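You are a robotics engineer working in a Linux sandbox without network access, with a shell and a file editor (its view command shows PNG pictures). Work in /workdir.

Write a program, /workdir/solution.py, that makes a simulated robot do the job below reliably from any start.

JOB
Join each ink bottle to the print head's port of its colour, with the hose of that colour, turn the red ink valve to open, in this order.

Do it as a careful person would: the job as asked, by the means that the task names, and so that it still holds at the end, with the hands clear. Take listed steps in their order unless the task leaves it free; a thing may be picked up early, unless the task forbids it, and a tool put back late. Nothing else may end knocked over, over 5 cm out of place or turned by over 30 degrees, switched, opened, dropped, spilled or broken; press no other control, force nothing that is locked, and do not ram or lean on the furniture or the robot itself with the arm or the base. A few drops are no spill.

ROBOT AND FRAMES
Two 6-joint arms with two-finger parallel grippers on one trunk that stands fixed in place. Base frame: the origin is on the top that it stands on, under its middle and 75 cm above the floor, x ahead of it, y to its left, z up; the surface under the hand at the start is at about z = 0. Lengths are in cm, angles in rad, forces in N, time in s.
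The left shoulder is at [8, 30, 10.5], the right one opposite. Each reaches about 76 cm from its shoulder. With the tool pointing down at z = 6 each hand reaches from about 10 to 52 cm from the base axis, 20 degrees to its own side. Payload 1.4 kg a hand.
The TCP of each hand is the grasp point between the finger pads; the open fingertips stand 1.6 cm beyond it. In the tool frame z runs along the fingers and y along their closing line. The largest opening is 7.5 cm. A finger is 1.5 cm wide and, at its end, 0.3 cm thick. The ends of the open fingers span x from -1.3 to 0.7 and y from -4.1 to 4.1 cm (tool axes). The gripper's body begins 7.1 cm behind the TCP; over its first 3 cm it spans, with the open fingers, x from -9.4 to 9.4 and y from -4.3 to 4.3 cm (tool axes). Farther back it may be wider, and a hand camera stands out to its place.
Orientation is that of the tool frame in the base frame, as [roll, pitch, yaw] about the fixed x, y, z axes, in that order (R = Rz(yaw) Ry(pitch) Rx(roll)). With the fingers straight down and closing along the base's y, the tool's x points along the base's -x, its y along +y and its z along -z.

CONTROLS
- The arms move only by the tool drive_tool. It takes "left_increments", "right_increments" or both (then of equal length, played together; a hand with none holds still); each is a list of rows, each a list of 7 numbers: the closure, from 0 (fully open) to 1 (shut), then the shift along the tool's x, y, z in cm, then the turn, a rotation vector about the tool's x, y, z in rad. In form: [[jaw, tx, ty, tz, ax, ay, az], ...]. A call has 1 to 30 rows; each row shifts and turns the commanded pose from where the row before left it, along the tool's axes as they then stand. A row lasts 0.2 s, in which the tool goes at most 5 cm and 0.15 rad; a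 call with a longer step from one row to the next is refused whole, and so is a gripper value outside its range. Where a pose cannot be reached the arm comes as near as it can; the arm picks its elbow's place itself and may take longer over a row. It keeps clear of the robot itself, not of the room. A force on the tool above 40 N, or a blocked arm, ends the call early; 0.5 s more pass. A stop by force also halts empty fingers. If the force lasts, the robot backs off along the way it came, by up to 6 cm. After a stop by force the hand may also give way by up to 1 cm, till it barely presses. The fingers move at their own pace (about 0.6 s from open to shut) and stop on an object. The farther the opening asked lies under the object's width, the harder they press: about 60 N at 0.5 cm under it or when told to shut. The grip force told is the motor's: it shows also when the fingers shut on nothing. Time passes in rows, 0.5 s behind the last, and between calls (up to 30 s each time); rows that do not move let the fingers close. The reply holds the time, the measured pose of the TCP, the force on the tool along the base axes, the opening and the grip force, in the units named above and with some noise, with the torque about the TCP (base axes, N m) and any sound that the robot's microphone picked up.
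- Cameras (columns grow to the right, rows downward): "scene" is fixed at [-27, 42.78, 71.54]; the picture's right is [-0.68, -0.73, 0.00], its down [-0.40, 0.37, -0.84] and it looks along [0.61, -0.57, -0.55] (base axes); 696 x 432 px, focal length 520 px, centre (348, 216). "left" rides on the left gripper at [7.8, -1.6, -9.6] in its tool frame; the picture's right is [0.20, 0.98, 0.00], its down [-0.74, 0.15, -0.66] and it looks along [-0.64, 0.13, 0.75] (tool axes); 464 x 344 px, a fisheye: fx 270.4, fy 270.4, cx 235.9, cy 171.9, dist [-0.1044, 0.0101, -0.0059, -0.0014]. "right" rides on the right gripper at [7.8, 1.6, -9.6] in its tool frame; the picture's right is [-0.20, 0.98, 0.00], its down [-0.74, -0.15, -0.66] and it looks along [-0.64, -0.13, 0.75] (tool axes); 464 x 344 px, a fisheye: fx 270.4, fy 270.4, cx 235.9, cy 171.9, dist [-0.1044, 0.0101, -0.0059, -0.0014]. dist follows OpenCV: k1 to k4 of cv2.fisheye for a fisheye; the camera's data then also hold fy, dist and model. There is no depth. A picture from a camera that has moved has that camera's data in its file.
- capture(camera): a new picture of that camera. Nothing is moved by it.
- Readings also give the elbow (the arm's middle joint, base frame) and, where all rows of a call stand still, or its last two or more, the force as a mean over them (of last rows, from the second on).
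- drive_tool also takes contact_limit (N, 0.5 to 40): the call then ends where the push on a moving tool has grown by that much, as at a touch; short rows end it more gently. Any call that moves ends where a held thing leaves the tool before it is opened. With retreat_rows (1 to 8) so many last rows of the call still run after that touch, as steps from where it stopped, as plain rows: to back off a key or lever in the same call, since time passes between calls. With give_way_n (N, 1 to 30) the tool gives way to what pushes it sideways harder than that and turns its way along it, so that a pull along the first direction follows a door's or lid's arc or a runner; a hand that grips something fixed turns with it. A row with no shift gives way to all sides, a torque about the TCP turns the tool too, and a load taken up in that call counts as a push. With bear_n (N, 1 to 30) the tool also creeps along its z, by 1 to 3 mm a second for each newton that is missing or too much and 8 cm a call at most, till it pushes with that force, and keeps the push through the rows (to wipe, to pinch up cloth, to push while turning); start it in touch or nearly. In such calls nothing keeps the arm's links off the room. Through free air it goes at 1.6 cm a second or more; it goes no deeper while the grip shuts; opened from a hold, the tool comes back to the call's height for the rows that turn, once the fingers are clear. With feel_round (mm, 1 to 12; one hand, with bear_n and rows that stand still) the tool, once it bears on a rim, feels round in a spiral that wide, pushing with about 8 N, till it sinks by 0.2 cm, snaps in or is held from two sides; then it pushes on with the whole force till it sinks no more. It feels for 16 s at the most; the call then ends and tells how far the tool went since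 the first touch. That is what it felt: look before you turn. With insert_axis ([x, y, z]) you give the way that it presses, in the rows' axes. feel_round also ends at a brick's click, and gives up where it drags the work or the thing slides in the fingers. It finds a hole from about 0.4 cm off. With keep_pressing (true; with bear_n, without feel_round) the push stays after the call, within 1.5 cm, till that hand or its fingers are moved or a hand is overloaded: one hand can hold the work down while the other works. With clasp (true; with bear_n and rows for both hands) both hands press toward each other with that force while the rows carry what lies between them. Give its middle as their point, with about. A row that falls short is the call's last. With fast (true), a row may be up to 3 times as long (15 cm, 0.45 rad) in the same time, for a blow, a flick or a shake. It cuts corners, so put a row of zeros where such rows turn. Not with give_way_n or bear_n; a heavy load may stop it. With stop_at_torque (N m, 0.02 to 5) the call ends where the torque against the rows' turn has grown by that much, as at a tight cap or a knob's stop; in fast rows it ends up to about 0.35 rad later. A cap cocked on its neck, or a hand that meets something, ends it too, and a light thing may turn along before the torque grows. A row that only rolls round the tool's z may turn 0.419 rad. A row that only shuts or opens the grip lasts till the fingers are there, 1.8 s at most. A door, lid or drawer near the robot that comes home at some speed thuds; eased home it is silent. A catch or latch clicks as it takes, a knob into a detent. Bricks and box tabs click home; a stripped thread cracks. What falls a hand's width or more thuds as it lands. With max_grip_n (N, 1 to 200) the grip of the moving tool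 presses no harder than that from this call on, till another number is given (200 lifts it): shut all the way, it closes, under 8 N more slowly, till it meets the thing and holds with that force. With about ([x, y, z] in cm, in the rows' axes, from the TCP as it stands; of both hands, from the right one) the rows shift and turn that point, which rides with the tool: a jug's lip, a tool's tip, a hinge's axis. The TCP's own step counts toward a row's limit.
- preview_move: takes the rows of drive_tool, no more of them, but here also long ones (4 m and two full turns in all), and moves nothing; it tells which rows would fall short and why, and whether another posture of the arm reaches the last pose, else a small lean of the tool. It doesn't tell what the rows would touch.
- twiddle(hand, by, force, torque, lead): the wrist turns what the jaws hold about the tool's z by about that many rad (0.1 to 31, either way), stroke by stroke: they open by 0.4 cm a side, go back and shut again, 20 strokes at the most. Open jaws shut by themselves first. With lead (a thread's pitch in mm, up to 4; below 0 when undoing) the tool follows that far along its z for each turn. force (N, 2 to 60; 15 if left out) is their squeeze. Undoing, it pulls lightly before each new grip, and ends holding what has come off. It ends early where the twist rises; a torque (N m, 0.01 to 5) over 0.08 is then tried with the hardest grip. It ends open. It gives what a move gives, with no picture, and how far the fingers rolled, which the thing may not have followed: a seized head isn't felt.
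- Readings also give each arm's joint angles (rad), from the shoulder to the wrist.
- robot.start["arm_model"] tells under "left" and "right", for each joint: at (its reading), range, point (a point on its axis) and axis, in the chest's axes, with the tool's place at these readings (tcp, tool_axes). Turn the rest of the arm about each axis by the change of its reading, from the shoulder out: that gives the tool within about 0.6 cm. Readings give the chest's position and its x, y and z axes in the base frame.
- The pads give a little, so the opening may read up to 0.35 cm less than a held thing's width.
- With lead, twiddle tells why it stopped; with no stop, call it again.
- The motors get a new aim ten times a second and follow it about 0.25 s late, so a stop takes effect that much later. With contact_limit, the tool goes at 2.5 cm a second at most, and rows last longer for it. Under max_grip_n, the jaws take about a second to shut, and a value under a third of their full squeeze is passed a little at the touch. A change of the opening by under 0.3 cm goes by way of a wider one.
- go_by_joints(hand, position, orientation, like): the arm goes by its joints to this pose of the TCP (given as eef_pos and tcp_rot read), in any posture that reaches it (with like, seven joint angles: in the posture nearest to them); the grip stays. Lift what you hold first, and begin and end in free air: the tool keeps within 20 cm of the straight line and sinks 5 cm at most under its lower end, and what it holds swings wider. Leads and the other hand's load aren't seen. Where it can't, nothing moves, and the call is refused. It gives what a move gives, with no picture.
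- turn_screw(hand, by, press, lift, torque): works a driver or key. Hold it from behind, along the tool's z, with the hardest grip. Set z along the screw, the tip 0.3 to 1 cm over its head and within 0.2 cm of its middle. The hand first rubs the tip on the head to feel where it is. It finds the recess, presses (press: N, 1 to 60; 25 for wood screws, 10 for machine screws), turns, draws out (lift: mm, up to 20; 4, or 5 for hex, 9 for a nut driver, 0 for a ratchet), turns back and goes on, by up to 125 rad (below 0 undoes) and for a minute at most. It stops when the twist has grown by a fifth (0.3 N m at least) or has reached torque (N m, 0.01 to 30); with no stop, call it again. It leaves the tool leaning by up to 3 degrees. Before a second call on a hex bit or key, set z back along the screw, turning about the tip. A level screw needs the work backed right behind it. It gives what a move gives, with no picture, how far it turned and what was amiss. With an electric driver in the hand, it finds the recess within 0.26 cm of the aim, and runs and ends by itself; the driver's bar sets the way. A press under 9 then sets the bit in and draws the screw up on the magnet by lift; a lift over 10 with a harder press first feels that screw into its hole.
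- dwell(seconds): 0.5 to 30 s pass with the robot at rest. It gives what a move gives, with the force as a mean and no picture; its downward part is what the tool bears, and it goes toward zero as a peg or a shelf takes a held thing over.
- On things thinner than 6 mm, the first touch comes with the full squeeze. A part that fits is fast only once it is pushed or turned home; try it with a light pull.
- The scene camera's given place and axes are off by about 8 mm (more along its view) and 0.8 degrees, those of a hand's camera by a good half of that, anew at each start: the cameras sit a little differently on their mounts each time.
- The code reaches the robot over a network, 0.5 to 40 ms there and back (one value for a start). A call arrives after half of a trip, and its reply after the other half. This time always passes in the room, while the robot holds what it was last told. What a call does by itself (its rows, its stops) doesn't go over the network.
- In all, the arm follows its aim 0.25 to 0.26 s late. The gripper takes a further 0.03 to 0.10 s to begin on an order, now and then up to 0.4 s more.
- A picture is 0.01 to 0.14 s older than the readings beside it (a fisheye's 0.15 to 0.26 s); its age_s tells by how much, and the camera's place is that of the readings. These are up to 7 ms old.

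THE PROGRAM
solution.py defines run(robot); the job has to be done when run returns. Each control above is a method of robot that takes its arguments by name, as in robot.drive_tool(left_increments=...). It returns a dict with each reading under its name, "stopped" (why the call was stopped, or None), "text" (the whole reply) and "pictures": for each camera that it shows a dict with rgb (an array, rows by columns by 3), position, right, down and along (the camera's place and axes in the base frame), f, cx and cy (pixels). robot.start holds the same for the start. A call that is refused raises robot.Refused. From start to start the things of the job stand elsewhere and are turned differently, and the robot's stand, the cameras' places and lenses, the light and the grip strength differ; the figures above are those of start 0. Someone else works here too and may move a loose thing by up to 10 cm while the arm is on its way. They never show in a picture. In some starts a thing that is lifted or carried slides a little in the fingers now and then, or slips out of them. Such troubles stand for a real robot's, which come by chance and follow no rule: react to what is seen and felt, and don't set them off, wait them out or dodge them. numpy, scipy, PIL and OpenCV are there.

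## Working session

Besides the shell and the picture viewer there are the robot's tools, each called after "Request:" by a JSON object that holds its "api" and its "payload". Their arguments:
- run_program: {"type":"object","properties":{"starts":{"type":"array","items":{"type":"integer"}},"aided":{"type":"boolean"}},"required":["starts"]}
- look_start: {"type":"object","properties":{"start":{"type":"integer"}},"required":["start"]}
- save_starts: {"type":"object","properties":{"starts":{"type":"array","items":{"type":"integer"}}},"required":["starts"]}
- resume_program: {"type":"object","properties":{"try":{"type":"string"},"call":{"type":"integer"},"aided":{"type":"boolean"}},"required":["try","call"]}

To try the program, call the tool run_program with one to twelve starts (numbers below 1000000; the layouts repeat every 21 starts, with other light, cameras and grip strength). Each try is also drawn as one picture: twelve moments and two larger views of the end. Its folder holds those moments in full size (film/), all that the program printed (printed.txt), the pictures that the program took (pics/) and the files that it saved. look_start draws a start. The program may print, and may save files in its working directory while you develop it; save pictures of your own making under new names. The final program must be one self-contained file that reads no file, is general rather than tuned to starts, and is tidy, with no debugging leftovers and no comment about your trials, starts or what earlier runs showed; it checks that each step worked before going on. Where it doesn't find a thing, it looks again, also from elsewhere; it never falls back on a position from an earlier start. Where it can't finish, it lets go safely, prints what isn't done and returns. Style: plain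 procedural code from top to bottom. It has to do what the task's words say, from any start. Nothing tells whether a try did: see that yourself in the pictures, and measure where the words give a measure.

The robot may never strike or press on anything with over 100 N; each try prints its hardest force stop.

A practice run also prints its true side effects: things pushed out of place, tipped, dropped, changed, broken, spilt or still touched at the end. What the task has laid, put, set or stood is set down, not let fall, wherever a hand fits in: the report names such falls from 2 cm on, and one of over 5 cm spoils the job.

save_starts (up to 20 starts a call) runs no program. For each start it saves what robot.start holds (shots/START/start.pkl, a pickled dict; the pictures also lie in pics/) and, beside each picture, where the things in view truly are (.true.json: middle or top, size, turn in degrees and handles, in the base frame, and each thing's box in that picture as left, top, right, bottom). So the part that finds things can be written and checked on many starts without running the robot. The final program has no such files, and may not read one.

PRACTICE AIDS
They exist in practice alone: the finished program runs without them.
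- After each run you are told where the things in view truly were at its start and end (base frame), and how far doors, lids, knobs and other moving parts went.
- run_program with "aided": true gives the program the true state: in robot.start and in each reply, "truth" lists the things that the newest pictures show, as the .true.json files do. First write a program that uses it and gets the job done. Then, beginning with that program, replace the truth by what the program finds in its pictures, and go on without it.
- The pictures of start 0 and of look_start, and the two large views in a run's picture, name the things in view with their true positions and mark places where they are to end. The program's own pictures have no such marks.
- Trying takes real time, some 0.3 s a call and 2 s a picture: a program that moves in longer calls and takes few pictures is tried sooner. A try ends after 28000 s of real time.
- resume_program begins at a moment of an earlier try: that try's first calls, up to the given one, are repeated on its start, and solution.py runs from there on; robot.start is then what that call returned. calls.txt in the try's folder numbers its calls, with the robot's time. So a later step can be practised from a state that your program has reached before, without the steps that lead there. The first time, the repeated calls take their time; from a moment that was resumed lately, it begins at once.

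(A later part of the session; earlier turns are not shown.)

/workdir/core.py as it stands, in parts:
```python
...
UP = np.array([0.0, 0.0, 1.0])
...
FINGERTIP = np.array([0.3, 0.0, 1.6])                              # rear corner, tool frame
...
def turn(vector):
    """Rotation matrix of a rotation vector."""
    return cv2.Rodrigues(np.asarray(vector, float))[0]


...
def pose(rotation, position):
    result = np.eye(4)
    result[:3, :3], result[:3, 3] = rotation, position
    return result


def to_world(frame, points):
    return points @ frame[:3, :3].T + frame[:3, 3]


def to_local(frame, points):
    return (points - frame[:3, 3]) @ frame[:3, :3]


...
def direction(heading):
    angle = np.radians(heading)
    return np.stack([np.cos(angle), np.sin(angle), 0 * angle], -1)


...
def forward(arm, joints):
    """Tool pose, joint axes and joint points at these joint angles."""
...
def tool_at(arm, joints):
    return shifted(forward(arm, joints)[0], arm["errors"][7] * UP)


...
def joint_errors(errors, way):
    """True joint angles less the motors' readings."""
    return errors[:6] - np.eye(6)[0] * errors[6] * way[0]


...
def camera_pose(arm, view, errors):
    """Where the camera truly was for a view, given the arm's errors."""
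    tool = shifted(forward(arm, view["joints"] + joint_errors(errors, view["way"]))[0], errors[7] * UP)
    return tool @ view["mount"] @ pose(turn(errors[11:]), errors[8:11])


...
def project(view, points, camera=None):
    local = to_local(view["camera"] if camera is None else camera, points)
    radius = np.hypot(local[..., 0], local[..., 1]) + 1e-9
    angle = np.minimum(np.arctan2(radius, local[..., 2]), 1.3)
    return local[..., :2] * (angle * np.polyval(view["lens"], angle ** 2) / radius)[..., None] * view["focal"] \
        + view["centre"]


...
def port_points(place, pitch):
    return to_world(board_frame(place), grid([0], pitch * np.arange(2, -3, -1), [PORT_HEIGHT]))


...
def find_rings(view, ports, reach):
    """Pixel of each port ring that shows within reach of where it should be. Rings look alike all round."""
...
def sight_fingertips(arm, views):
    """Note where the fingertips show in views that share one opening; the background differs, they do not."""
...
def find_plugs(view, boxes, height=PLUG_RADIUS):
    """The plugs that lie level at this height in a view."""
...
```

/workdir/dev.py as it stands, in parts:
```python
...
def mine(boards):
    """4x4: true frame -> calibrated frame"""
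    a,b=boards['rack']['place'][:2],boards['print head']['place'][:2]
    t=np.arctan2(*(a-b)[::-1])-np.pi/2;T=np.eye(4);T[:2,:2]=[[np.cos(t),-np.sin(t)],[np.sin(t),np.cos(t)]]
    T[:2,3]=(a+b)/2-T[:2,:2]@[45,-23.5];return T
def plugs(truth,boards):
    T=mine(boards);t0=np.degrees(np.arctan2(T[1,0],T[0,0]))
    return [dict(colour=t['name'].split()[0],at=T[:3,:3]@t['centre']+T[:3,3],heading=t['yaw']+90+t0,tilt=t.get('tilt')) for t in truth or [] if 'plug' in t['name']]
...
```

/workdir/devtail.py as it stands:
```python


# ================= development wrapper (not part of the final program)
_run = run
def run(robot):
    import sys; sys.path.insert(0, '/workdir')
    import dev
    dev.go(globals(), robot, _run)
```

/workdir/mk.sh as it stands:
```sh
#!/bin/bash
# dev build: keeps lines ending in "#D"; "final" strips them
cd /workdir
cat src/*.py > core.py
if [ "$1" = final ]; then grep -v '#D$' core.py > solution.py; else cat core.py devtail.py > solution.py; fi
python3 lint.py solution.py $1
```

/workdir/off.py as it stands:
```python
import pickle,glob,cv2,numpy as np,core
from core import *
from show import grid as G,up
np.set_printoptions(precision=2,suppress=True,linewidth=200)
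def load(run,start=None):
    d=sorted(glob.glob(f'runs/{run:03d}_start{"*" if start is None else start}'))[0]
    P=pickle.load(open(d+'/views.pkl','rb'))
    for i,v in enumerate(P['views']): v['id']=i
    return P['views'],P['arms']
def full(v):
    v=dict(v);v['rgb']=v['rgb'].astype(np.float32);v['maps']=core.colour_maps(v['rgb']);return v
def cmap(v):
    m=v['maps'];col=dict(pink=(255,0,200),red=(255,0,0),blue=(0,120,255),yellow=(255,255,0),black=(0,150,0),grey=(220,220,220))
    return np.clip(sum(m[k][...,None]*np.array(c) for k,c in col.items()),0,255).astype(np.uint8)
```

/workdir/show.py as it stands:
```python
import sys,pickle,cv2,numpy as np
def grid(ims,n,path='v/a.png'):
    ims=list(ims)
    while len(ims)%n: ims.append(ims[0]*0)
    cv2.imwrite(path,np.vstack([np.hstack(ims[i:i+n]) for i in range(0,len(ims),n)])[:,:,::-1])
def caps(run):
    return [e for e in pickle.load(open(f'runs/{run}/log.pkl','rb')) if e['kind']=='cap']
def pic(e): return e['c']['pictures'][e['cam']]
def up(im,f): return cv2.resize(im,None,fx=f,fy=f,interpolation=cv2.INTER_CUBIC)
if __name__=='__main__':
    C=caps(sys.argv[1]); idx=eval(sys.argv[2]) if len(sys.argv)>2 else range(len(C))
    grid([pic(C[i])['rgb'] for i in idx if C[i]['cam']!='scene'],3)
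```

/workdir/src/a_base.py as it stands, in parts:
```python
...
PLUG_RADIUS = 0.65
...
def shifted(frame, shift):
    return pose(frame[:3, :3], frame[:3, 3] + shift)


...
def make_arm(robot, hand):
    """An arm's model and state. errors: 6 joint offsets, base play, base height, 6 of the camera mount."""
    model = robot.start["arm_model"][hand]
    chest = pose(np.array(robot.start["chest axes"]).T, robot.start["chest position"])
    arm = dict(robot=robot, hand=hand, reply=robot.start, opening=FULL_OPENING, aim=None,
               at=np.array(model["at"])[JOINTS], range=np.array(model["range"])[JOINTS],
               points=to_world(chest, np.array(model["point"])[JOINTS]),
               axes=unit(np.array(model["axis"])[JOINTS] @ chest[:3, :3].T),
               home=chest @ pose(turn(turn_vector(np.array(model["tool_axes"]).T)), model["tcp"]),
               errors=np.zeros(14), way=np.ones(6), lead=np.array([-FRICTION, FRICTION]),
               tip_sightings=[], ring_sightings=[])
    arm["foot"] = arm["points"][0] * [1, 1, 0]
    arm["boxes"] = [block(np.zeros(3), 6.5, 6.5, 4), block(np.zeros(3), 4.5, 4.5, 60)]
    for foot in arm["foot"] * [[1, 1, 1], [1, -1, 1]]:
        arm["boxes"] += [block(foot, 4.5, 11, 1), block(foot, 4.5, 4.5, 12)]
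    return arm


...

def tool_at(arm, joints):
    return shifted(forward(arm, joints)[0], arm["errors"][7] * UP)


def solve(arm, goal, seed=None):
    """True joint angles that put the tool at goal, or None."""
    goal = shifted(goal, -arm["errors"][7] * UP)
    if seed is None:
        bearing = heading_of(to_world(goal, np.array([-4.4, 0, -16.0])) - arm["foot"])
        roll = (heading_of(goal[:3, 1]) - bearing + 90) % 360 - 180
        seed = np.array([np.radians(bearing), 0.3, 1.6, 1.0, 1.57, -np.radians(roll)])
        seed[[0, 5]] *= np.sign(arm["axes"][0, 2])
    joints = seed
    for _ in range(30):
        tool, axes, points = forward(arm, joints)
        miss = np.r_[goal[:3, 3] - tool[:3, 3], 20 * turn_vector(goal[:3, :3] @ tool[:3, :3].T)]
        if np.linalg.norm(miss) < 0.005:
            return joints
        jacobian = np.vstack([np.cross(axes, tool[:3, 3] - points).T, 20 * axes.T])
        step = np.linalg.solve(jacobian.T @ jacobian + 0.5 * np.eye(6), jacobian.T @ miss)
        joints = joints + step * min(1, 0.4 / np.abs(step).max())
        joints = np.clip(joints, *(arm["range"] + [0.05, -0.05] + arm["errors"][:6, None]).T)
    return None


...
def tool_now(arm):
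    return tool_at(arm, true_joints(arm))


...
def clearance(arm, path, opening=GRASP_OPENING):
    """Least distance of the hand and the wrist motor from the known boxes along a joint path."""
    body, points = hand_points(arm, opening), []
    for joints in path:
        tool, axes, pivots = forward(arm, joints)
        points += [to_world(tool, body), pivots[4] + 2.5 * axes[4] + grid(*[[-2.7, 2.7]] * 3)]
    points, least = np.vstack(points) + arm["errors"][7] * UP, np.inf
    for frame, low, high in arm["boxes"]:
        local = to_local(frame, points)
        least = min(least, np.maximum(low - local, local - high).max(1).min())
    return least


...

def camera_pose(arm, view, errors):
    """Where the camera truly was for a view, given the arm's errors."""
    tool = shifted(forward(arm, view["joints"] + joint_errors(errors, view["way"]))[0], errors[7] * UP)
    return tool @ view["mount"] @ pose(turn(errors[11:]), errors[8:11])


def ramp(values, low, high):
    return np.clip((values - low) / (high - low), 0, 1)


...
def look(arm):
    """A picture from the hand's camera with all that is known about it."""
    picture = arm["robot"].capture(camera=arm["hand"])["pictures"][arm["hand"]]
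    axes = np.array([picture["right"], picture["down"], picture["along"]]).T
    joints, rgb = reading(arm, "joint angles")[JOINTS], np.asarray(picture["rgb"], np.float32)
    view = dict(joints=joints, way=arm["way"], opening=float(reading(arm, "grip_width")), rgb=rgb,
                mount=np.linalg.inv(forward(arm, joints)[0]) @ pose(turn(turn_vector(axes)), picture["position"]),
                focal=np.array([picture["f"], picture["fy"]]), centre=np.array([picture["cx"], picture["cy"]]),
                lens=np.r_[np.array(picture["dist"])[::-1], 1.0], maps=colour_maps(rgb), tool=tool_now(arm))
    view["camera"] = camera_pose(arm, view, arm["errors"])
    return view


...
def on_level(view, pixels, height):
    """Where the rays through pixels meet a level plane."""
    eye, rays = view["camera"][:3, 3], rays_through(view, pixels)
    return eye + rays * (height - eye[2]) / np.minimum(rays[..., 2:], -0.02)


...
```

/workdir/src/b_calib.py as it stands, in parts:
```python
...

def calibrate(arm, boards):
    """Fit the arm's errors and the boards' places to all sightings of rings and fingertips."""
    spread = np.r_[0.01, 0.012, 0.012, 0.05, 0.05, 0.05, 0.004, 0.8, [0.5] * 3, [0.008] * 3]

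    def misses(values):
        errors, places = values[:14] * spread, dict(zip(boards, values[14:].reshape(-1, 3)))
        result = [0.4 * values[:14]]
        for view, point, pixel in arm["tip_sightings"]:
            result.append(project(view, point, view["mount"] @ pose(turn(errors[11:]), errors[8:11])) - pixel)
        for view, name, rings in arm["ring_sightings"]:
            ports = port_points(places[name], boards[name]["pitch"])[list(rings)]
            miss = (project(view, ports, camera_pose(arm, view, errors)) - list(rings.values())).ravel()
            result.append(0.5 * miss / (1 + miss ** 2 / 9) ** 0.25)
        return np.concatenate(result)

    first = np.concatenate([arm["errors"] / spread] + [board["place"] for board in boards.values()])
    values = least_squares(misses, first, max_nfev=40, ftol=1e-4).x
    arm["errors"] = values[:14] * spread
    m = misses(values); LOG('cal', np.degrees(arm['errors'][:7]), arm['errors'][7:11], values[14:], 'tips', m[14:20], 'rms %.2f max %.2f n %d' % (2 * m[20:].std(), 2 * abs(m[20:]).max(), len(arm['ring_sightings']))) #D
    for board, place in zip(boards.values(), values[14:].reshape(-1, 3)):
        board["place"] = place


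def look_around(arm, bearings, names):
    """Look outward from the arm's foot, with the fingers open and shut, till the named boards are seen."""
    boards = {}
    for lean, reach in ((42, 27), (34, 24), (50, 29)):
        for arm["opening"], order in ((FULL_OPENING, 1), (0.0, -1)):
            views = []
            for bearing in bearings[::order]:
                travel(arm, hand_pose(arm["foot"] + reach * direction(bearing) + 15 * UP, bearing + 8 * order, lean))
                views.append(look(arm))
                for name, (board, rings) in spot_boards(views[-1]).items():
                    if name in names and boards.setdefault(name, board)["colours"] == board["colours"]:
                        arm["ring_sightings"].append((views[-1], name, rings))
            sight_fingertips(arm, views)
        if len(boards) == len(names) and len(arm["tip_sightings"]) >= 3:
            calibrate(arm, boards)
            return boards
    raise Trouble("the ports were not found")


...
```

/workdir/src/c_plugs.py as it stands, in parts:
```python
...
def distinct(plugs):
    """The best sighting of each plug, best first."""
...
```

```bash
cd /workdir && cat > summ.py <<'EOF'
import sys,glob,re
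for f in sorted(glob.glob('runs/%03d_start%s/dev.txt'%(int(sys.argv[1]),sys.argv[2] if len(sys.argv)>2 else '*'))):
    print(f);o=''
    for l in open(f):
        h,r=l.strip().split('] ',1);r=re.sub(r' +',' ',r).replace('0.','.')
        if r.startswith('close look'): print(o);w=r.split();o=h.split()[1]+' '+w[2][:3]+' '+re.search(r'crowd \S+',r)[0][6:]+' s'+w[-1]
        elif r.startswith('shut'): o+=' '+r[5:]
        elif 'truth-mine' in r and prev!='pushed': o+=' T'+re.search(r'\[.*\]',r)[0]+re.search(r'tilt (\d+)',r)[1]
        elif r.startswith('pushed'): o+=' SNAP' if 'SNAP' in r else ' MISS'
        elif 'TROUBLE' in r: o+=' '+r
        prev=r.split()[0]
    print(o)
EOF
python3 summ.py 17 '[245]' | cut -c1-175
```

```text
runs/017_start2/dev.txt

v25 pin .00 s0 [-.33 -.34 .14] 1.14 T[-.27 .2 .03]92 T[-.39 -.07 .01]94 T[-.38 .03 .11]93 SNAP
v35 bla .00 s0 [-.25 -.54 .2 ] 1.15 T[-.27 .29 -.12]90 T[-.38 .01 .06]91 T[-.29 .02 .16]91 SNAP
v45 yel .00 s0 [-.1 -.02 .31] 1.14 T[-.26 .38 .05]90 T[-.53 .1 .19]92 T[-.37 .03 .37]92 MISS T[-.49 -.01 .1 ]92 T[-.42 .01 .26]92 MISS
v57 yel .00 s0 [-.26 -.11 .11] 1.15 T[-.26 .07 -.12]89 T[-.18 .08 .01]89 T[-.24 .09 .09]89 SNAP
v67 gre .00 s0 [-.27 -.66 .49] 1.15 T[-.02 .57 -.06]89 T[-.8 .07 .31]91 T[-.76 .03 .33]90 MISS T[-.74 .08 .2 ]91 T[-.72 -.01 .37]91 MISS
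v79 gre .02 s0 [.57 .02 .55] 1.15 T[ .4 -.17 -.05]85 T[ .3 -. -.1]88 T[.42 .06 .14]88 SNAP
v89 blu .00 s0 [-.19 -.65 .56] 1.15 T[-.04 .99 -.05]92 T[-1.16 -.01 .61]93 T[-1.08 .08 .71]93 MISS T[-1.1 .07 .55]94 T[-1.07 .03 .71]93 MISS
v101 gre .00 s0 [-.39 .65 .54] 1.15 T[-.07 -.55 .14]91 T[-.59 .05 .39]94 T[-.53 .02 .5 ]94 MISS T[-.52 -.04 .4 ]94 T[-.56 -.04 .51]93 MISS
v113 gre .00 s0 [-.43 -.44 .16] 1.15 T[-.12 -.06 -.09]90 T[-.14 -.11 -.1 ]91 T[-.13 -.03 .02]91 SNAP
v123 bla .00 s0 [-.19 .56 .59] 1.15 T[ .1 -.63 -.06]88 T[-.4 -.13 .32]91 T[-.35 -.11 .44]91 MISS T[-.47 -.11 .18]91 T[-.45 -.07 .36]91 MISS
v135 bla .00 s0 [-.14 .17 .33] 1.15 T[-. -.02 .02]89 T[ . -.15 .07]91 T[ .1 -.09 .14]91 SNAP
v145 pin .00 s0 [.02 .18 .65] 1.14 T[-.07 -.23 -.02]89 T[-.32 -.14 .49]92 T[-.26 -.11 .52]92 MISS T[-.32 -.1 .37]92 T[-.24 -.07 .6 ]93 MISS
v157 pin .00 s0 [-.41 .18 .25] 1.14 T[-.33 .05 .07]86 T[-.33 -.05 .03]87 T[-.25 -.09 .22]87 SNAP
v167 yel .39 s0 [.23 .2 .68] 1.15 T[-.04 -.78 -.03]89 T[-.75 -.05 .49]92 T[-.74 .02 .6 ]92 MISS T[-.81 -.06 .35]92 T[-.71 -.08 .5 ]92 MISS
runs/017_start4/dev.txt

v25 pin .00 s0 [-.32 -.25 .1 ] 1.14 T[-.18 .2 .01]90 T[-.2 -.02 -.01]92 T[-.25 . .01]92 SNAP
v35 blu .00 s0 [-.13 .13 .29] 1.12 T[-.17 -.1 .06]90 T[.03 .07 .26]93 T[.09 .06 .31]93 SNAP
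v45 bla .00 s0 [-.31 -.41 .25] 1.16 T[-.07 .16 -.07]89 T[-.2 .02 .09]91 T[-.21 . .12]91 SNAP
v55 gre .00 s0 [-.18 -.42 .4 ] 1.16 T[-.07 .31 -.06]90 T[-.29 .04 .26]93 T[-.25 .1 .42]92 MISS T[-.29 .02 .25]92 T[-.3 .06 .33]92 MISS
v67 gre .28 s0 [-.34 -.14 .15] 1.16 T[-.59 .32 .14]79 T[-.67 -.23 .2 ]80 T[-.56 . .31]78 MISS T[-.61 .02 .2 ]80 T[-.54 .03 .29]78 MISS
v79 gre .12 s0 [-.39 -.08 .09] 1.12 T[-.3 .1 .1]80 T[-.25 -.01 .1 ]81 T[-.32 -.02 .12]79 MISS T[-.35 .01 . ]81 T[-.26 -.01 .2 ]79 MISS
v91 gre .01 s0 [ .48 -.12 .28] 1.16 T[-.04 -.06 -.04]88 T[-.12 -.02 -.02]91 T[-.03 .05 -.01]90 SNAP
v101 blu .01 s0 [-.63 .34 .14] 1.16 T[-.07 .07 -.09]89 T[ . -. -.08]91 T[ .11 -.02 -. ]91 SNAP
v111 bla .00 s0 [-.65 .4 .32] 1.16 T[-.11 -.06 -.17]90 T[-.19 . -.02]91 T[-.14 -.05 .11]91 SNAP
v121 pin .00 s-10 [-.56 .42 .68] 1.16 T[-.56 -.66 -. ]91 T[-.89 . .19]93 T[-.82 .03 .32]94 MISS T[-.91 -.06 .19]94 T[-.78 .02 .33]94 MISS
v133 pin .02 s0 [-.31 -.07 .22] 1.16 T[-.52 .11 .41]85 T[-.47 .04 .44]85 T[-.46 -.02 .49]85 MISS T[-.59 -.04 .38]85 T[-.56 -.01 .44]85 MISS
v145 pin .06 s0 [-.28 -.02 .16] 1.18 T[-.85 .08 .46]84 T[-.84 -.03 .53]85 T[-.83 -.04 .6 ]85 MISS T[-.88 .02 .46]85 T[-.87 .02 .56]85 MISS
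v157 pin .08 s0 [-.32 -.11 .2 ] 1.18 T[-1.12 .18 .48]84 T[-1.04 .04 .63]85 T[-1.01 .02 .74]85 MISS T[-1.02 .03 .61]85 T[-.97 -.01 .69]84 MISS
v169 pin .04 s0 [-.46 -.03 .12] 1.16 T[-.89 .12 .26]84 T[-.85 . .33]84 T[-.8 -.03 .42]84 MISS T[-.85 -.02 .4 ]84 T[-.82 .01 .39]83 MISS
runs/017_start5/dev.txt

v25 pin .00 s10 [-.28 -.07 .26] 1.13 T[-.1 -.01 .07]89 T[ .05 .04 -.04]91 T[ .08 .04 -.04]90 SNAP
v35 bla .00 s0 [-.26 -.19 .15] 1.16 T[-.24 -.11 .11]90 T[.23 .05 .1 ]91 T[.26 .01 .08]92 SNAP
v45 blu .01 s0 [-.27 .04 .3 ] 1.16 T[-.05 .07 .14]91 T[-.04 .1 .17]91 T[.01 .09 .27]92 SNAP
v55 yel .00 s0 [-.27 .01 .23] 1.16 T[-.13 .13 .03]90 T[-.13 .1 .13]91 T[-.05 -. .12]90 SNAP
v65 gre .00 s0 [-.2 -.35 .3 ] 1.16 T[-. .33 -.03]90 T[-.22 .03 .04]90 T[-.19 .06 .15]90 SNAP
v75 bla .00 s-10 [-.22 .19 .4 ] 1.16 T[ .04 -.24 -.09]90 T[-.08 -.05 -.09]91 T[-.14 -.04 -.05]91 SNAP
v85 pin .00 s0 [-.18 .28 .37] 1.16 T[ .21 -.44 -.09]90 T[-.31 -.01 .16]92 T[-.31 .01 .14]92 SNAP
v95 gre .00 s0 [-.18 .31 .44] 1.13 T[ .31 -.41 -.1 ]91 T[-.43 .07 .28]91 T[-.41 .02 .33]92 MISS T[-.42 .04 .27]92 T[-.42 -.03 .26]92 MISS
v107 gre .00 s0 [-.37 .01 .22] 1.13 T[-.01 -.05 -.01]89 T[-.1 .01 .09]90 T[.1 .03 .21]90 SNAP
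v117 yel .40 s0 [ .58 -.3 .47] 1.16 T[ .12 -.25 -.03]87 T[-.33 -.03 .17]90 T[-.24 -.01 .14]90 MISS T[-.3 .09 .15]90 T[-.31 -.01 .13]89 MISS
v129 yel .25 s0 [-.16 .23 .18] 1.16 T[-.07 .01 .02]86 T[-.1 .08 -. ]88 T[-.01 .04 -.03]87 MISS T[-.07 .04 .01]89 T[-.03 .06 -.02]88 MISS TROUBLE a plug was not where it had be
```

```bash
cd /workdir && grep "down\|shut\|cal" runs/017_start2/dev.txt | cut -c1-120 | tail -n +3 | paste - - | cut -c1-170 | head -12; cat > t1.py <<'EOF'
from off import *
V,A=load(17,2);W,_=load(17,4);X,_=load(17,5)
ims=[up(V[i]['rgb'][75:195,175:295],2.5) for i in(68,69,70,90,91,92,124,125,126,58,59,60)]+[up(W[i]['rgb'][85:205,175:295],2.5) for i in(68,69,70,146,147,148)]+[up(X[i]['rgb'][75:195,175:295],2.5) for i in(118,119,121,130,131,133)]
G(ims,6)
EOF
python3 t1.py
```

```text
[c45 v21 66s] cal [-0.    1.11  0.34  1.06 -2.37  2.11  0.16] [ 0.56 -0.32 -0.01  0.06] [ 44.32 -37.63   0.58  44.01  -7	[c55 v25 88s] down [-0.31  0.07  0.19] [-1.   1.2
[c57 v26 89s] shut [-0.33 -0.34  0.14] 1.14	[c80 v35 134s] down [-0.24  0.02  0.23] [-0.9  1.9  4.9]
[c82 v36 136s] shut [-0.25 -0.54  0.2 ] 1.15	[c104 v45 178s] down [-0.18  0.17  0.33] [-0.8  0.8  5.3]
[c106 v46 179s] shut [-0.1  -0.02  0.31] 1.14	[c136 v57 237s] down [-0.42 -0.14  0.11] [-3.6  0.2  8.4]
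[c138 v58 238s] shut [-0.26 -0.11  0.11] 1.15	[c160 v67 277s] down [-0.29  0.01  0.53] [-2.6  5.1 15.6]
[c162 v68 278s] shut [-0.27 -0.66  0.49] 1.15	[c193 v79 340s] down [0.5  0.15 0.55] [-1.1  0.3  6.5]
[c195 v80 341s] shut [0.57 0.02 0.55] 1.15	[c215 v89 374s] down [-0.17 -0.16  0.59] [-0.6  7.2 16.7]
[c217 v90 375s] shut [-0.19 -0.65  0.56] 1.15	[c251 v101 445s] down [-0.41  0.24  0.55] [-0.1 -1.5  7.6]
[c253 v102 446s] shut [-0.39  0.65  0.54] 1.15	[c285 v113 506s] down [-0.4   0.08  0.24] [-1.2  0.5  5. ]
[c287 v114 507s] shut [-0.43 -0.44  0.16] 1.15	[c307 v123 541s] down [-0.25  0.17  0.57] [-1.3 -3.3 10.9]
[c309 v124 542s] shut [-0.19  0.56  0.59] 1.15	[c342 v135 605s] down [-0.3   0.03  0.31] [-1.  -1.8  7. ]
[c344 v136 606s] shut [-0.14  0.17  0.33] 1.15	[c365 v145 643s] down [-0.47  0.23  0.64] [-0.4 -4.  10.2]
```

View /workdir/v/a.png

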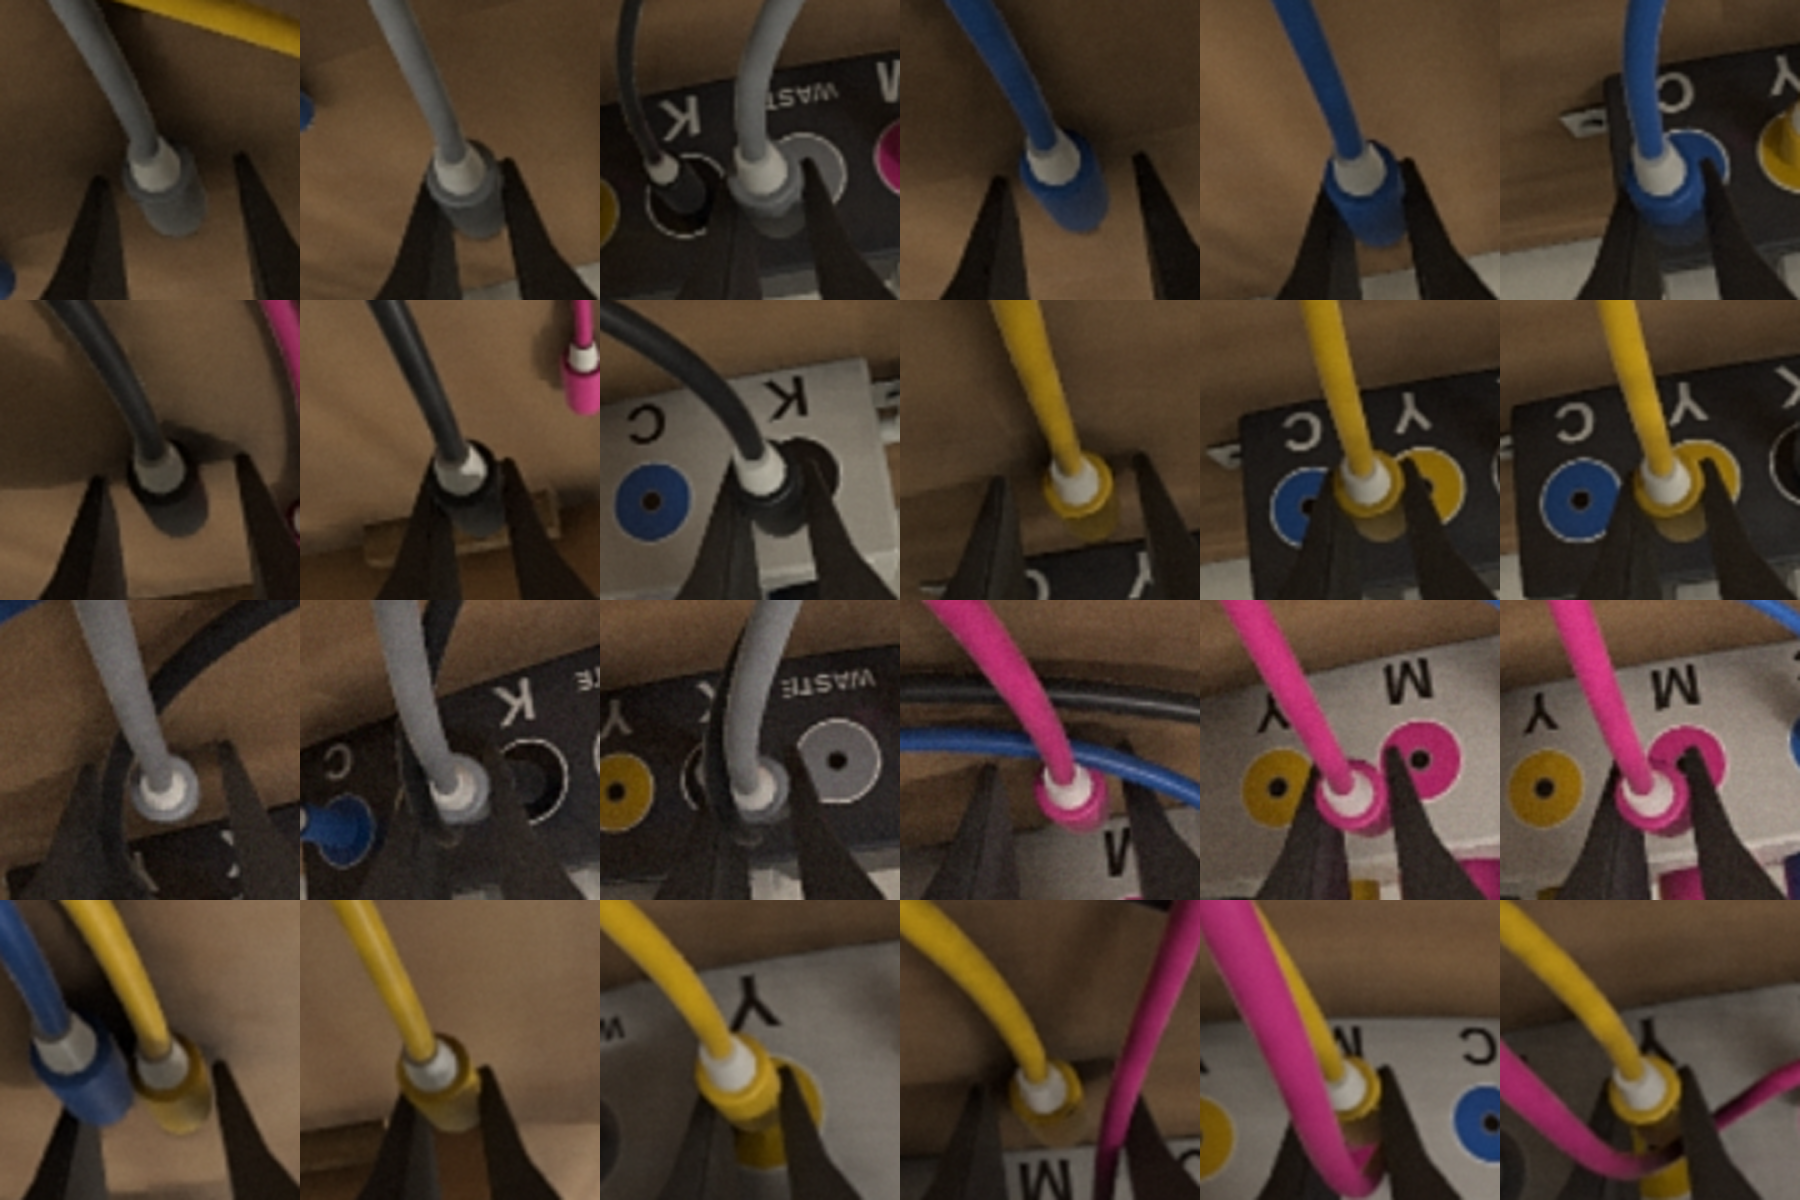

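```bash
cd /workdir
cat > mkdata.py <<'EOF'
from off import *
import dev
D={}
for r,s in ((15,3),(15,7),(15,10),(15,13),(17,1),(17,2),(17,4),(17,5)):
    V,A=load(r,s);arm=A['right'];arm['tip_sightings']=[];B=V[-1]['boards'];rings=[];pl=[];touch=[]
    sight_fingertips(arm,[full(v) for v in V[:4]]);sight_fingertips(arm,[full(v) for v in V[4:8]])
    slim=lambda v:{k:x for k,x in v.items() if k not in('rgb','maps')}
    for v in V:
        if v['id']+1<len(V) and 'held' not in v and 'held' in V[v['id']+1]: touch.append(slim(v));continue
        if 'held' in v: continue
        v=full(v);v['camera']=camera_pose(arm,v,arm['errors']);v['tool']=tool_at(arm,v['joints']+joint_errors(arm['errors'],v['way']))
        if v['id']<22:
            for n,b in B.items():
                for i,px in find_rings(v,port_points(b['place'],b['pitch']),.45).items(): rings.append((slim(v),n,i,px))
        else:
            T=dev.plugs(v['truth'],B)
            for p in find_plugs(v,v['boxes']):
                t=[t for t in T if np.linalg.norm(t['at']-p['at'])<1.8 and t['colour']==p['colour'] and t['at'][2]<.75]
                if t and p['score']>.85: pl.append((slim(v),to_local(dev.mine(B),t[0]['at']+.1*direction(p['heading']))*[1,1,0]+.65*UP,project(v,p['at']),p))
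    D[r,s]=dict(arm={k:x for k,x in arm.items() if k!='tip_sightings'},tips=[(slim(v),a,b) for v,a,b in arm['tip_sightings']],rings=rings,plugs=pl,touch=touch)
    print(r,s,len(rings),len(pl),len(touch))
pickle.dump(D,open('cal.pkl','wb'))
EOF
python3 mkdata.py
cat > ba.py <<'EOF'
from off import *
import sys
D=pickle.load(open('cal.pkl','rb'))
N=dict(off=(6,.05),play0=(1,.01),bt=(3,2),br=(2,.03),mt=(3,.5),mr=(3,.008),sag=(4,.02),play=(5,.005),f=(1,.01))
def un(x,use):
    P={};i=0
    for k,(n,s) in N.items():
        P[k]=x[i:i+n]*s if k in use else np.zeros(n);i+=n*(k in use)
    return P
def tool(arm,v,P):
    if 'lev' not in v:
        T,ax,pt=forward(arm,v['joints']);com=to_world(T,np.array([-3,0,-11.]))
        v['lev']=np.array([np.cross(com-pt[j],-UP)@ax[j] for j in(1,2,3,4)])/[30,30,10,10]
    q=v['joints']+P['off']-np.r_[P['play0'],P['play']]*v['way']+np.r_[0,P['sag']*v['lev'],0]
    R=turn(np.r_[P['br'],0]);f=arm['foot']
    return pose(R,f-R@f+P['bt'])@forward(arm,q)[0]
def res(x,d,use,parts=False):
    P=un(x,use);M=pose(turn(P['mr']),P['mt']);C={}
    def pr(v,p,c=None):
        if c is None:
            if v['id'] not in C: C[v['id']]=tool(d['arm'],v,P)@v['mount']@M
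            c=C[v['id']]
        return (project(v,p,c)-v['centre'])*(1+P['f'])+v['centre']
    a=np.ravel([pr(v,p,v['mount']@M)-px for v,p,px in d['tips']])
    b=np.ravel([pr(v,np.array([45,1.1-4.8*i if n=='rack' else -30.9-3.8*i,4]))-px for v,n,i,px in d['rings']])
    c=np.ravel([pr(v,p)-px for v,p,px,_ in d['plugs'][::max(1,len(d['plugs'])//50)]])
    return (a,b,c) if parts else np.r_[.3*x,a,b,.4*c/(1+c*c/4)**.25]
if __name__=='__main__':
  for use in sys.argv[1:]:
    use=('off play0 bt mt mr '+use).split();print(use)
    for k,d in D.items():
        x=least_squares(res,np.zeros(sum(N[u][0] for u in use)),args=(d,use),max_nfev=15).x;P=un(x,use)
        z=[to_world(tool(d['arm'],v,P),FINGERTIP)[2] for v in d['touch']]
        print(k[1],'rms',np.array([np.sqrt(np.mean(r**2)) for r in res(x,d,use,1)]),*['%s%s'%(u,P[u] if u in('bt','mt') else np.degrees(P[u])) for u in use if u not in('mt','mr','play0')],'z %.2f+-%.2f'%(np.median(z),np.std(z)) if z else '')
EOF
python3 ba.py "br" "br sag" "br sag play f"
```

```text
15 3 124 19 0
15 7 125 19 0
15 10 129 25 0
15 13 127 24 0
17 1 120 55 9
17 2 126 102 14
17 4 129 78 14
17 5 127 87 11
['off', 'play0', 'bt', 'mt', 'mr', 'br']
3 rms [0.75 0.36 1.05] off[ 0.13  0.97  0.29  3.33 -0.05 -2.23] bt[ 1.62  0.02 -0.35] br[ 0.02 -0.94] 
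7 rms [0.98 0.36 0.68] off[-0.11  1.26  0.47  2.97 -1.    3.99] bt[ 1.7  -0.41 -0.35] br[-0.15 -1.3 ] 
10 rms [0.48 0.34 0.93] off[-0.47  0.25  0.37 -4.65 -1.2   0.97] bt[-1.7  -0.04  0.22] br[-0.44 -0.33] 
13 rms [0.84 0.3  0.76] off[-0.3   0.64 -0.15  1.66 -1.14 -6.  ] bt[ 0.84  0.19 -0.48] br[-0.03 -0.82] 
1 rms [0.9  0.33 0.54] off[-0.07  0.32 -0.2   0.98 -0.15  1.06] bt[ 0.41 -0.05 -0.26] br[-0.09 -0.23] z 0.05+-0.03
2 rms [0.58 0.3  0.73] off[-0.83  0.79  0.44  1.15 -2.37  1.98] bt[ 0.87 -0.34 -0.36] br[-0.25 -1.2 ] z 0.03+-0.11
4 rms [0.52 0.29 0.92] off[-0.05  0.69  0.34 -0.09 -0.14 -1.7 ] bt[ 0.2   0.08 -0.15] br[-0.11 -0.88] z 0.05+-0.15
5 rms [0.92 0.44 0.98] off[-0.48  0.11  0.73 -6.03 -1.5  -2.93] bt[-2.16  0.11  0.43] br[-0.26 -0.16] z 0.19+-0.11
['off', 'play0', 'bt', 'mt', 'mr', 'br', 'sag']
3 rms [0.69 0.32 0.88] off[ 0.12  0.84 -0.61  3.56 -0.04 -2.21] bt[ 1.63  0.03 -0.35] br[ 0.06 -1.11] sag[ 0.19  0.93 -0.4   0.63] 
7 rms [0.98 0.32 0.62] off[-0.15  0.92 -0.62  3.42 -0.98  4.11] bt[ 1.71 -0.39 -0.49] br[-0.12 -1.37] sag[ 0.33  0.95 -0.53 -0.  ] 
10 rms [0.41 0.29 0.84] off[-0.47 -0.26 -0.08 -4.33 -1.16  1.03] bt[-1.69 -0.03  0.07] br[-0.38 -0.42] sag[ 0.4   0.32 -0.1   0.33] 
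13 rms [0.75 0.26 0.71] off[-0.29  0.28 -0.64  1.89 -1.12 -5.89] bt[ 0.85  0.2  -0.46] br[ 0.03 -0.8 ] sag[ 0.34  0.43 -0.12  0.46] 
1 rms [0.85 0.3  0.51] off[-0.08 -0.09 -0.85  1.21 -0.13  1.18] bt[ 0.42 -0.05 -0.31] br[-0.03 -0.28] sag[ 0.38  0.6  -0.22  0.25] z 0.07+-0.03
2 rms [0.51 0.26 0.69] off[-0.84  0.46 -0.1   1.37 -2.34  2.08] bt[ 0.88 -0.34 -0.37] br[-0.19 -1.22] sag[ 0.31  0.5  -0.21  0.34] z 0.06+-0.11
4 rms [0.52 0.27 0.83] off[-0.04  0.48 -0.05 -0.04 -0.14 -1.64] bt[ 0.21  0.08 -0.11] br[-0.06 -0.93] sag[ 0.23  0.43 -0.1   0.34] z 0.10+-0.13
5 rms [0.92 0.4  0.83] off[-0.49 -0.26 -0.07 -5.88 -1.47 -2.79] bt[-2.15  0.12  0.4 ] br[-0.18 -0.32] sag[ 0.38  0.88 -0.3   0.5 ] z 0.22+-0.09
['off', 'play0', 'bt', 'mt', 'mr', 'br', 'sag', 'play', 'f']
3 rms [0.62 0.25 0.82] off[ 0.12  0.76 -0.22  3.5  -0.02 -2.22] bt[ 1.63  0.04 -0.37] br[ 0.08 -1.09] sag[ 0.25  0.52 -0.18  0.41] play[0.04 0.02 0.01 0.06 0.04] f[-0.05] 
7 rms [0.89 0.29 0.62] off[-0.13  0.88 -0.4   3.33 -0.95  4.12] bt[ 1.72 -0.39 -0.45] br[-0.11 -1.33] sag[ 0.37  0.76 -0.41 -0.11] play[0.03 0.02 0.   0.03 0.04] f[-0.09] 
10 rms [0.31 0.21 0.85] off[-0.48 -0.25  0.34 -4.4  -1.18  1.04] bt[-1.69 -0.03  0.09] br[-0.39 -0.41] sag[ 0.37 -0.09  0.12  0.18] play[0.   0.01 0.02 0.07 0.05] f[-0.04] 
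13 rms [0.66 0.22 0.62] off[-0.29  0.26 -0.33  1.81 -1.11 -5.88] bt[ 0.84  0.2  -0.42] br[ 0.05 -0.75] sag[0.36 0.13 0.04 0.27] play[0.02 0.02 0.01 0.04 0.05] f[-0.1] 
1 rms [0.75 0.25 0.48] off[-0.08 -0.08 -0.61  1.15 -0.12  1.14] bt[ 0.42 -0.05 -0.32] br[-0.03 -0.31] sag[ 0.37  0.39 -0.12  0.15] play[0.02 0.02 0.02 0.04 0.05] f[-0.06] z 0.07+-0.02
2 rms [0.45 0.2  0.69] off[-0.83  0.4   0.11  1.35 -2.32  2.06] bt[ 0.88 -0.33 -0.4 ] br[-0.17 -1.24] sag[ 0.36  0.27 -0.07  0.2 ] play[0.03 0.02 0.01 0.04 0.05] f[-0.02] z 0.08+-0.11
4 rms [0.46 0.19 0.82] off[-0.06  0.46  0.27 -0.1  -0.14 -1.62] bt[ 0.22  0.09 -0.09] br[-0.06 -0.92] sag[0.24 0.13 0.04 0.22] play[0.01 0.02 0.02 0.06 0.06] f[-0.02] z 0.10+-0.13
5 rms [0.9  0.31 0.82] off[-0.52 -0.31  0.35 -5.88 -1.5  -2.82] bt[-2.14  0.13  0.41] br[-0.18 -0.31] sag[ 0.4   0.42 -0.08  0.31] play[0.   0.01 0.02 0.09 0.03] f[-0.06] z 0.22+-0.09
```

```bash
cd /workdir && python3 - <<'EOF'
s=open('src/a_base.py').read()
s=s.replace('''errors: 6 joint offsets, base play, base height, 6 of the camera mount.''','''errors: 6 joint offsets, the foot's play, height and 2 tilts, 6 of the camera mount.''')
s=s.replace('errors=np.zeros(14)','errors=np.zeros(16)')
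s=s.replace('''def tool_at(arm, joints):
    return shifted(forward(arm, joints)[0], arm["errors"][7] * UP)
''','''def stance(arm, errors):
    """How the whole arm is raised and tilted about its foot."""
    rotation = turn([errors[8], errors[9], 0])
    return pose(rotation, arm["foot"] - rotation @ arm["foot"] + errors[7] * UP)


def tool_at(arm, joints):
    return stance(arm, arm["errors"]) @ forward(arm, joints)[0]
''')
s=s.replace('goal = shifted(goal, -arm["errors"][7] * UP)','goal = np.linalg.inv(stance(arm, arm["errors"])) @ goal')
s=s.replace('np.vstack(points) + arm["errors"][7] * UP, np.inf','to_world(stance(arm, arm["errors"]), np.vstack(points)), np.inf')
a=s.index('def camera_pose');b=s.index('def ramp')
s=s[:a]+'''def placed(arm, view, errors):
    """A view with the true poses of the tool and the camera, given the arm's errors."""
    tool = stance(arm, errors) @ forward(arm, view["joints"] + joint_errors(errors, view["way"]))[0]
    return dict(view, tool=tool, camera=tool @ view["mount"] @ pose(turn(errors[13:]), errors[10:13]))


'''+s[b:]
s=s.replace(''', tool=tool_now(arm))
    view["camera"] = camera_pose(arm, view, arm["errors"])
    return view
''',''')
    return placed(arm, view, arm["errors"])
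''')
open('src/a_base.py','w').write(s)
s=open('src/b_calib.py').read()
a=s.index('def calibrate');b=s.index('def look_around')
s=s[:a]+'''def calibrate(arm, boards, tracks=()):
    """Fit the arm's errors and the boards' places to the sightings of rings and fingertips.

    A track lists the (view, pixel) of one plug on the table. Tracks tell how the table lies.
    """
    spread = np.r_[[0.012] * 3, [0.05] * 3, 0.004, 0.3, 0.008, 0.016, [0.5] * 3, [0.008] * 3]

    def misses(values):
        errors, places = values[:16] * spread, dict(zip(boards, values[16:].reshape(-1, 3)))
        mount, result = pose(turn(errors[13:]), errors[10:13]), []
        for view, point, pixel in arm["tip_sightings"]:
            result.append(2 * (project(view, point, view["mount"] @ mount) - pixel))
        for view, name, rings in arm["ring_sightings"]:
            ports = port_points(places[name], boards[name]["pitch"])[list(rings)]
            result.extend(project(placed(arm, view, errors), ports) - list(rings.values()))
        for track in tracks:
            spots = np.array([on_level(placed(arm, view, errors), pixel, PLUG_RADIUS) for view, pixel in track])
            result.extend(4 * (spots - spots.mean(0))[:, :2])
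        result = np.ravel(result)
        return np.r_[0.4 * values[:16], 0.5 * result / (1 + result ** 2 / 4) ** 0.25]

    first = np.concatenate([arm["errors"] / spread] + [board["place"] for board in boards.values()])
    values = least_squares(misses, first, max_nfev=40, ftol=1e-4).x
    arm["errors"] = values[:16] * spread
    m = misses(values); LOG('cal', np.degrees(arm['errors'][[1, 2, 3, 4, 5, 6, 8, 9]]), arm['errors'][[7, 10, 11, 12]], values[16:], 'rms %.2f max %.2f n %d %d' % (2 * m[22:].std(), 2 * abs(m[22:]).max(), len(arm['ring_sightings']), len(tracks))) #D
    for board, place in zip(boards.values(), values[16:].reshape(-1, 3)):
        board["place"] = place


'''+s[b:]
open('src/b_calib.py','w').write(s)
s=open('src/c_plugs.py').read()
s+='''def plug_tracks(arm, views):
    """For each plug that shows well in several views, its pixel in each."""
    sightings = [(view, plug) for view in views for plug in find_plugs(view, arm["boxes"]) if plug["score"] > 0.85]
    tracks = [[(view, project(view, other["at"])) for view, other in sightings
               if other["colour"] == plug["colour"] and np.linalg.norm(other["at"] - plug["at"]) < 1.2]
              for plug in distinct([plug for _, plug in sightings])]
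    return [track for track in tracks if len(track) > 1]


'''
open('src/c_plugs.py','w').write(s)
EOF
./mk.sh; cat >> off.py <<'EOF'
def recal(r,s,ids):
    V,A=load(r,s);arm=A['right'];arm['tip_sightings']=[];arm['ring_sightings']=[];B=V[-1]['boards']
    if len(arm['errors'])==14: arm['errors']=np.insert(arm['errors'],8,[0,0])
    F=lambda v:placed(arm,full(v),arm['errors'])
    sight_fingertips(arm,[F(v) for v in V[:4]]);sight_fingertips(arm,[F(v) for v in V[4:8]])
    for v in map(F,V[:22]):
        for n,b in B.items():
            rr=find_rings(v,port_points(b['place'],b['pitch']),.45)
            if len(rr)>1: arm['ring_sightings'].append((v,n,rr))
    calibrate(arm,B)
    calibrate(arm,B,plug_tracks(arm,[F(V[i]) for i in ids]))
    return V,arm,B
EOF
cat > t1.py <<'EOF'
from off import *
for s in (3,7,10,13): recal(15,s,range(22,29))
EOF
python3 t1.py | cut -c1-200
```

```text
cal [ 0.86  0.36  3.29 -0.07 -2.41  0.19  0.02 -0.31] [ 0.05 -0.12  0.24  0.31] [ 43.4  -38.6   -0.02  43.47  -8.6   -0.36] rms 0.35 max 0.95 n 32 0
cal [ 0.86  0.37  3.28 -0.07 -2.42  0.19  0.02 -0.43] [-0.03 -0.12  0.24  0.31] [ 43.39 -38.6   -0.02  43.46  -8.6   -0.36] rms 0.34 max 0.94 n 32 4
cal [ 1.11  0.52  3.   -1.    3.88  0.19 -0.2  -0.51] [ 0.08 -0.08  1.05 -0.39] [ 43.36 -38.02   0.22  43.29  -8.04  -0.2 ] rms 0.36 max 1.07 n 32 0
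cal [ 1.12  0.54  2.98 -1.    3.89  0.19 -0.2  -0.67] [-0.01 -0.08  1.05 -0.38] [ 43.34 -38.02   0.22  43.27  -8.04  -0.2 ] rms 0.34 max 1.06 n 32 7
cal [ 0.29  0.2  -4.54 -1.2   0.94  0.14 -0.43 -0.47] [ 0.07 -0.31  0.03 -0.33] [ 46.82 -38.13   0.48  46.55  -8.08   0.39] rms 0.33 max 0.81 n 32 0
cal [ 0.28  0.17 -4.49 -1.2   0.94  0.14 -0.44 -0.24] [ 0.21 -0.31  0.02 -0.33] [ 46.83 -38.14   0.48  46.57  -8.09   0.38] rms 0.32 max 0.79 n 32 5
cal [ 0.57 -0.08  1.61 -1.16 -5.76  0.18 -0.04 -0.07] [ 0.01  0.61  0.35 -0.15] [ 44.27 -38.48   0.42  44.09  -8.47   0.16] rms 0.29 max 0.92 n 34 0
cal [ 0.58 -0.07  1.6  -1.16 -5.76  0.18 -0.04 -0.14] [-0.03  0.61  0.35 -0.15] [ 44.27 -38.48   0.42  44.09  -8.47   0.16] rms 0.28 max 0.92 n 34 6
```

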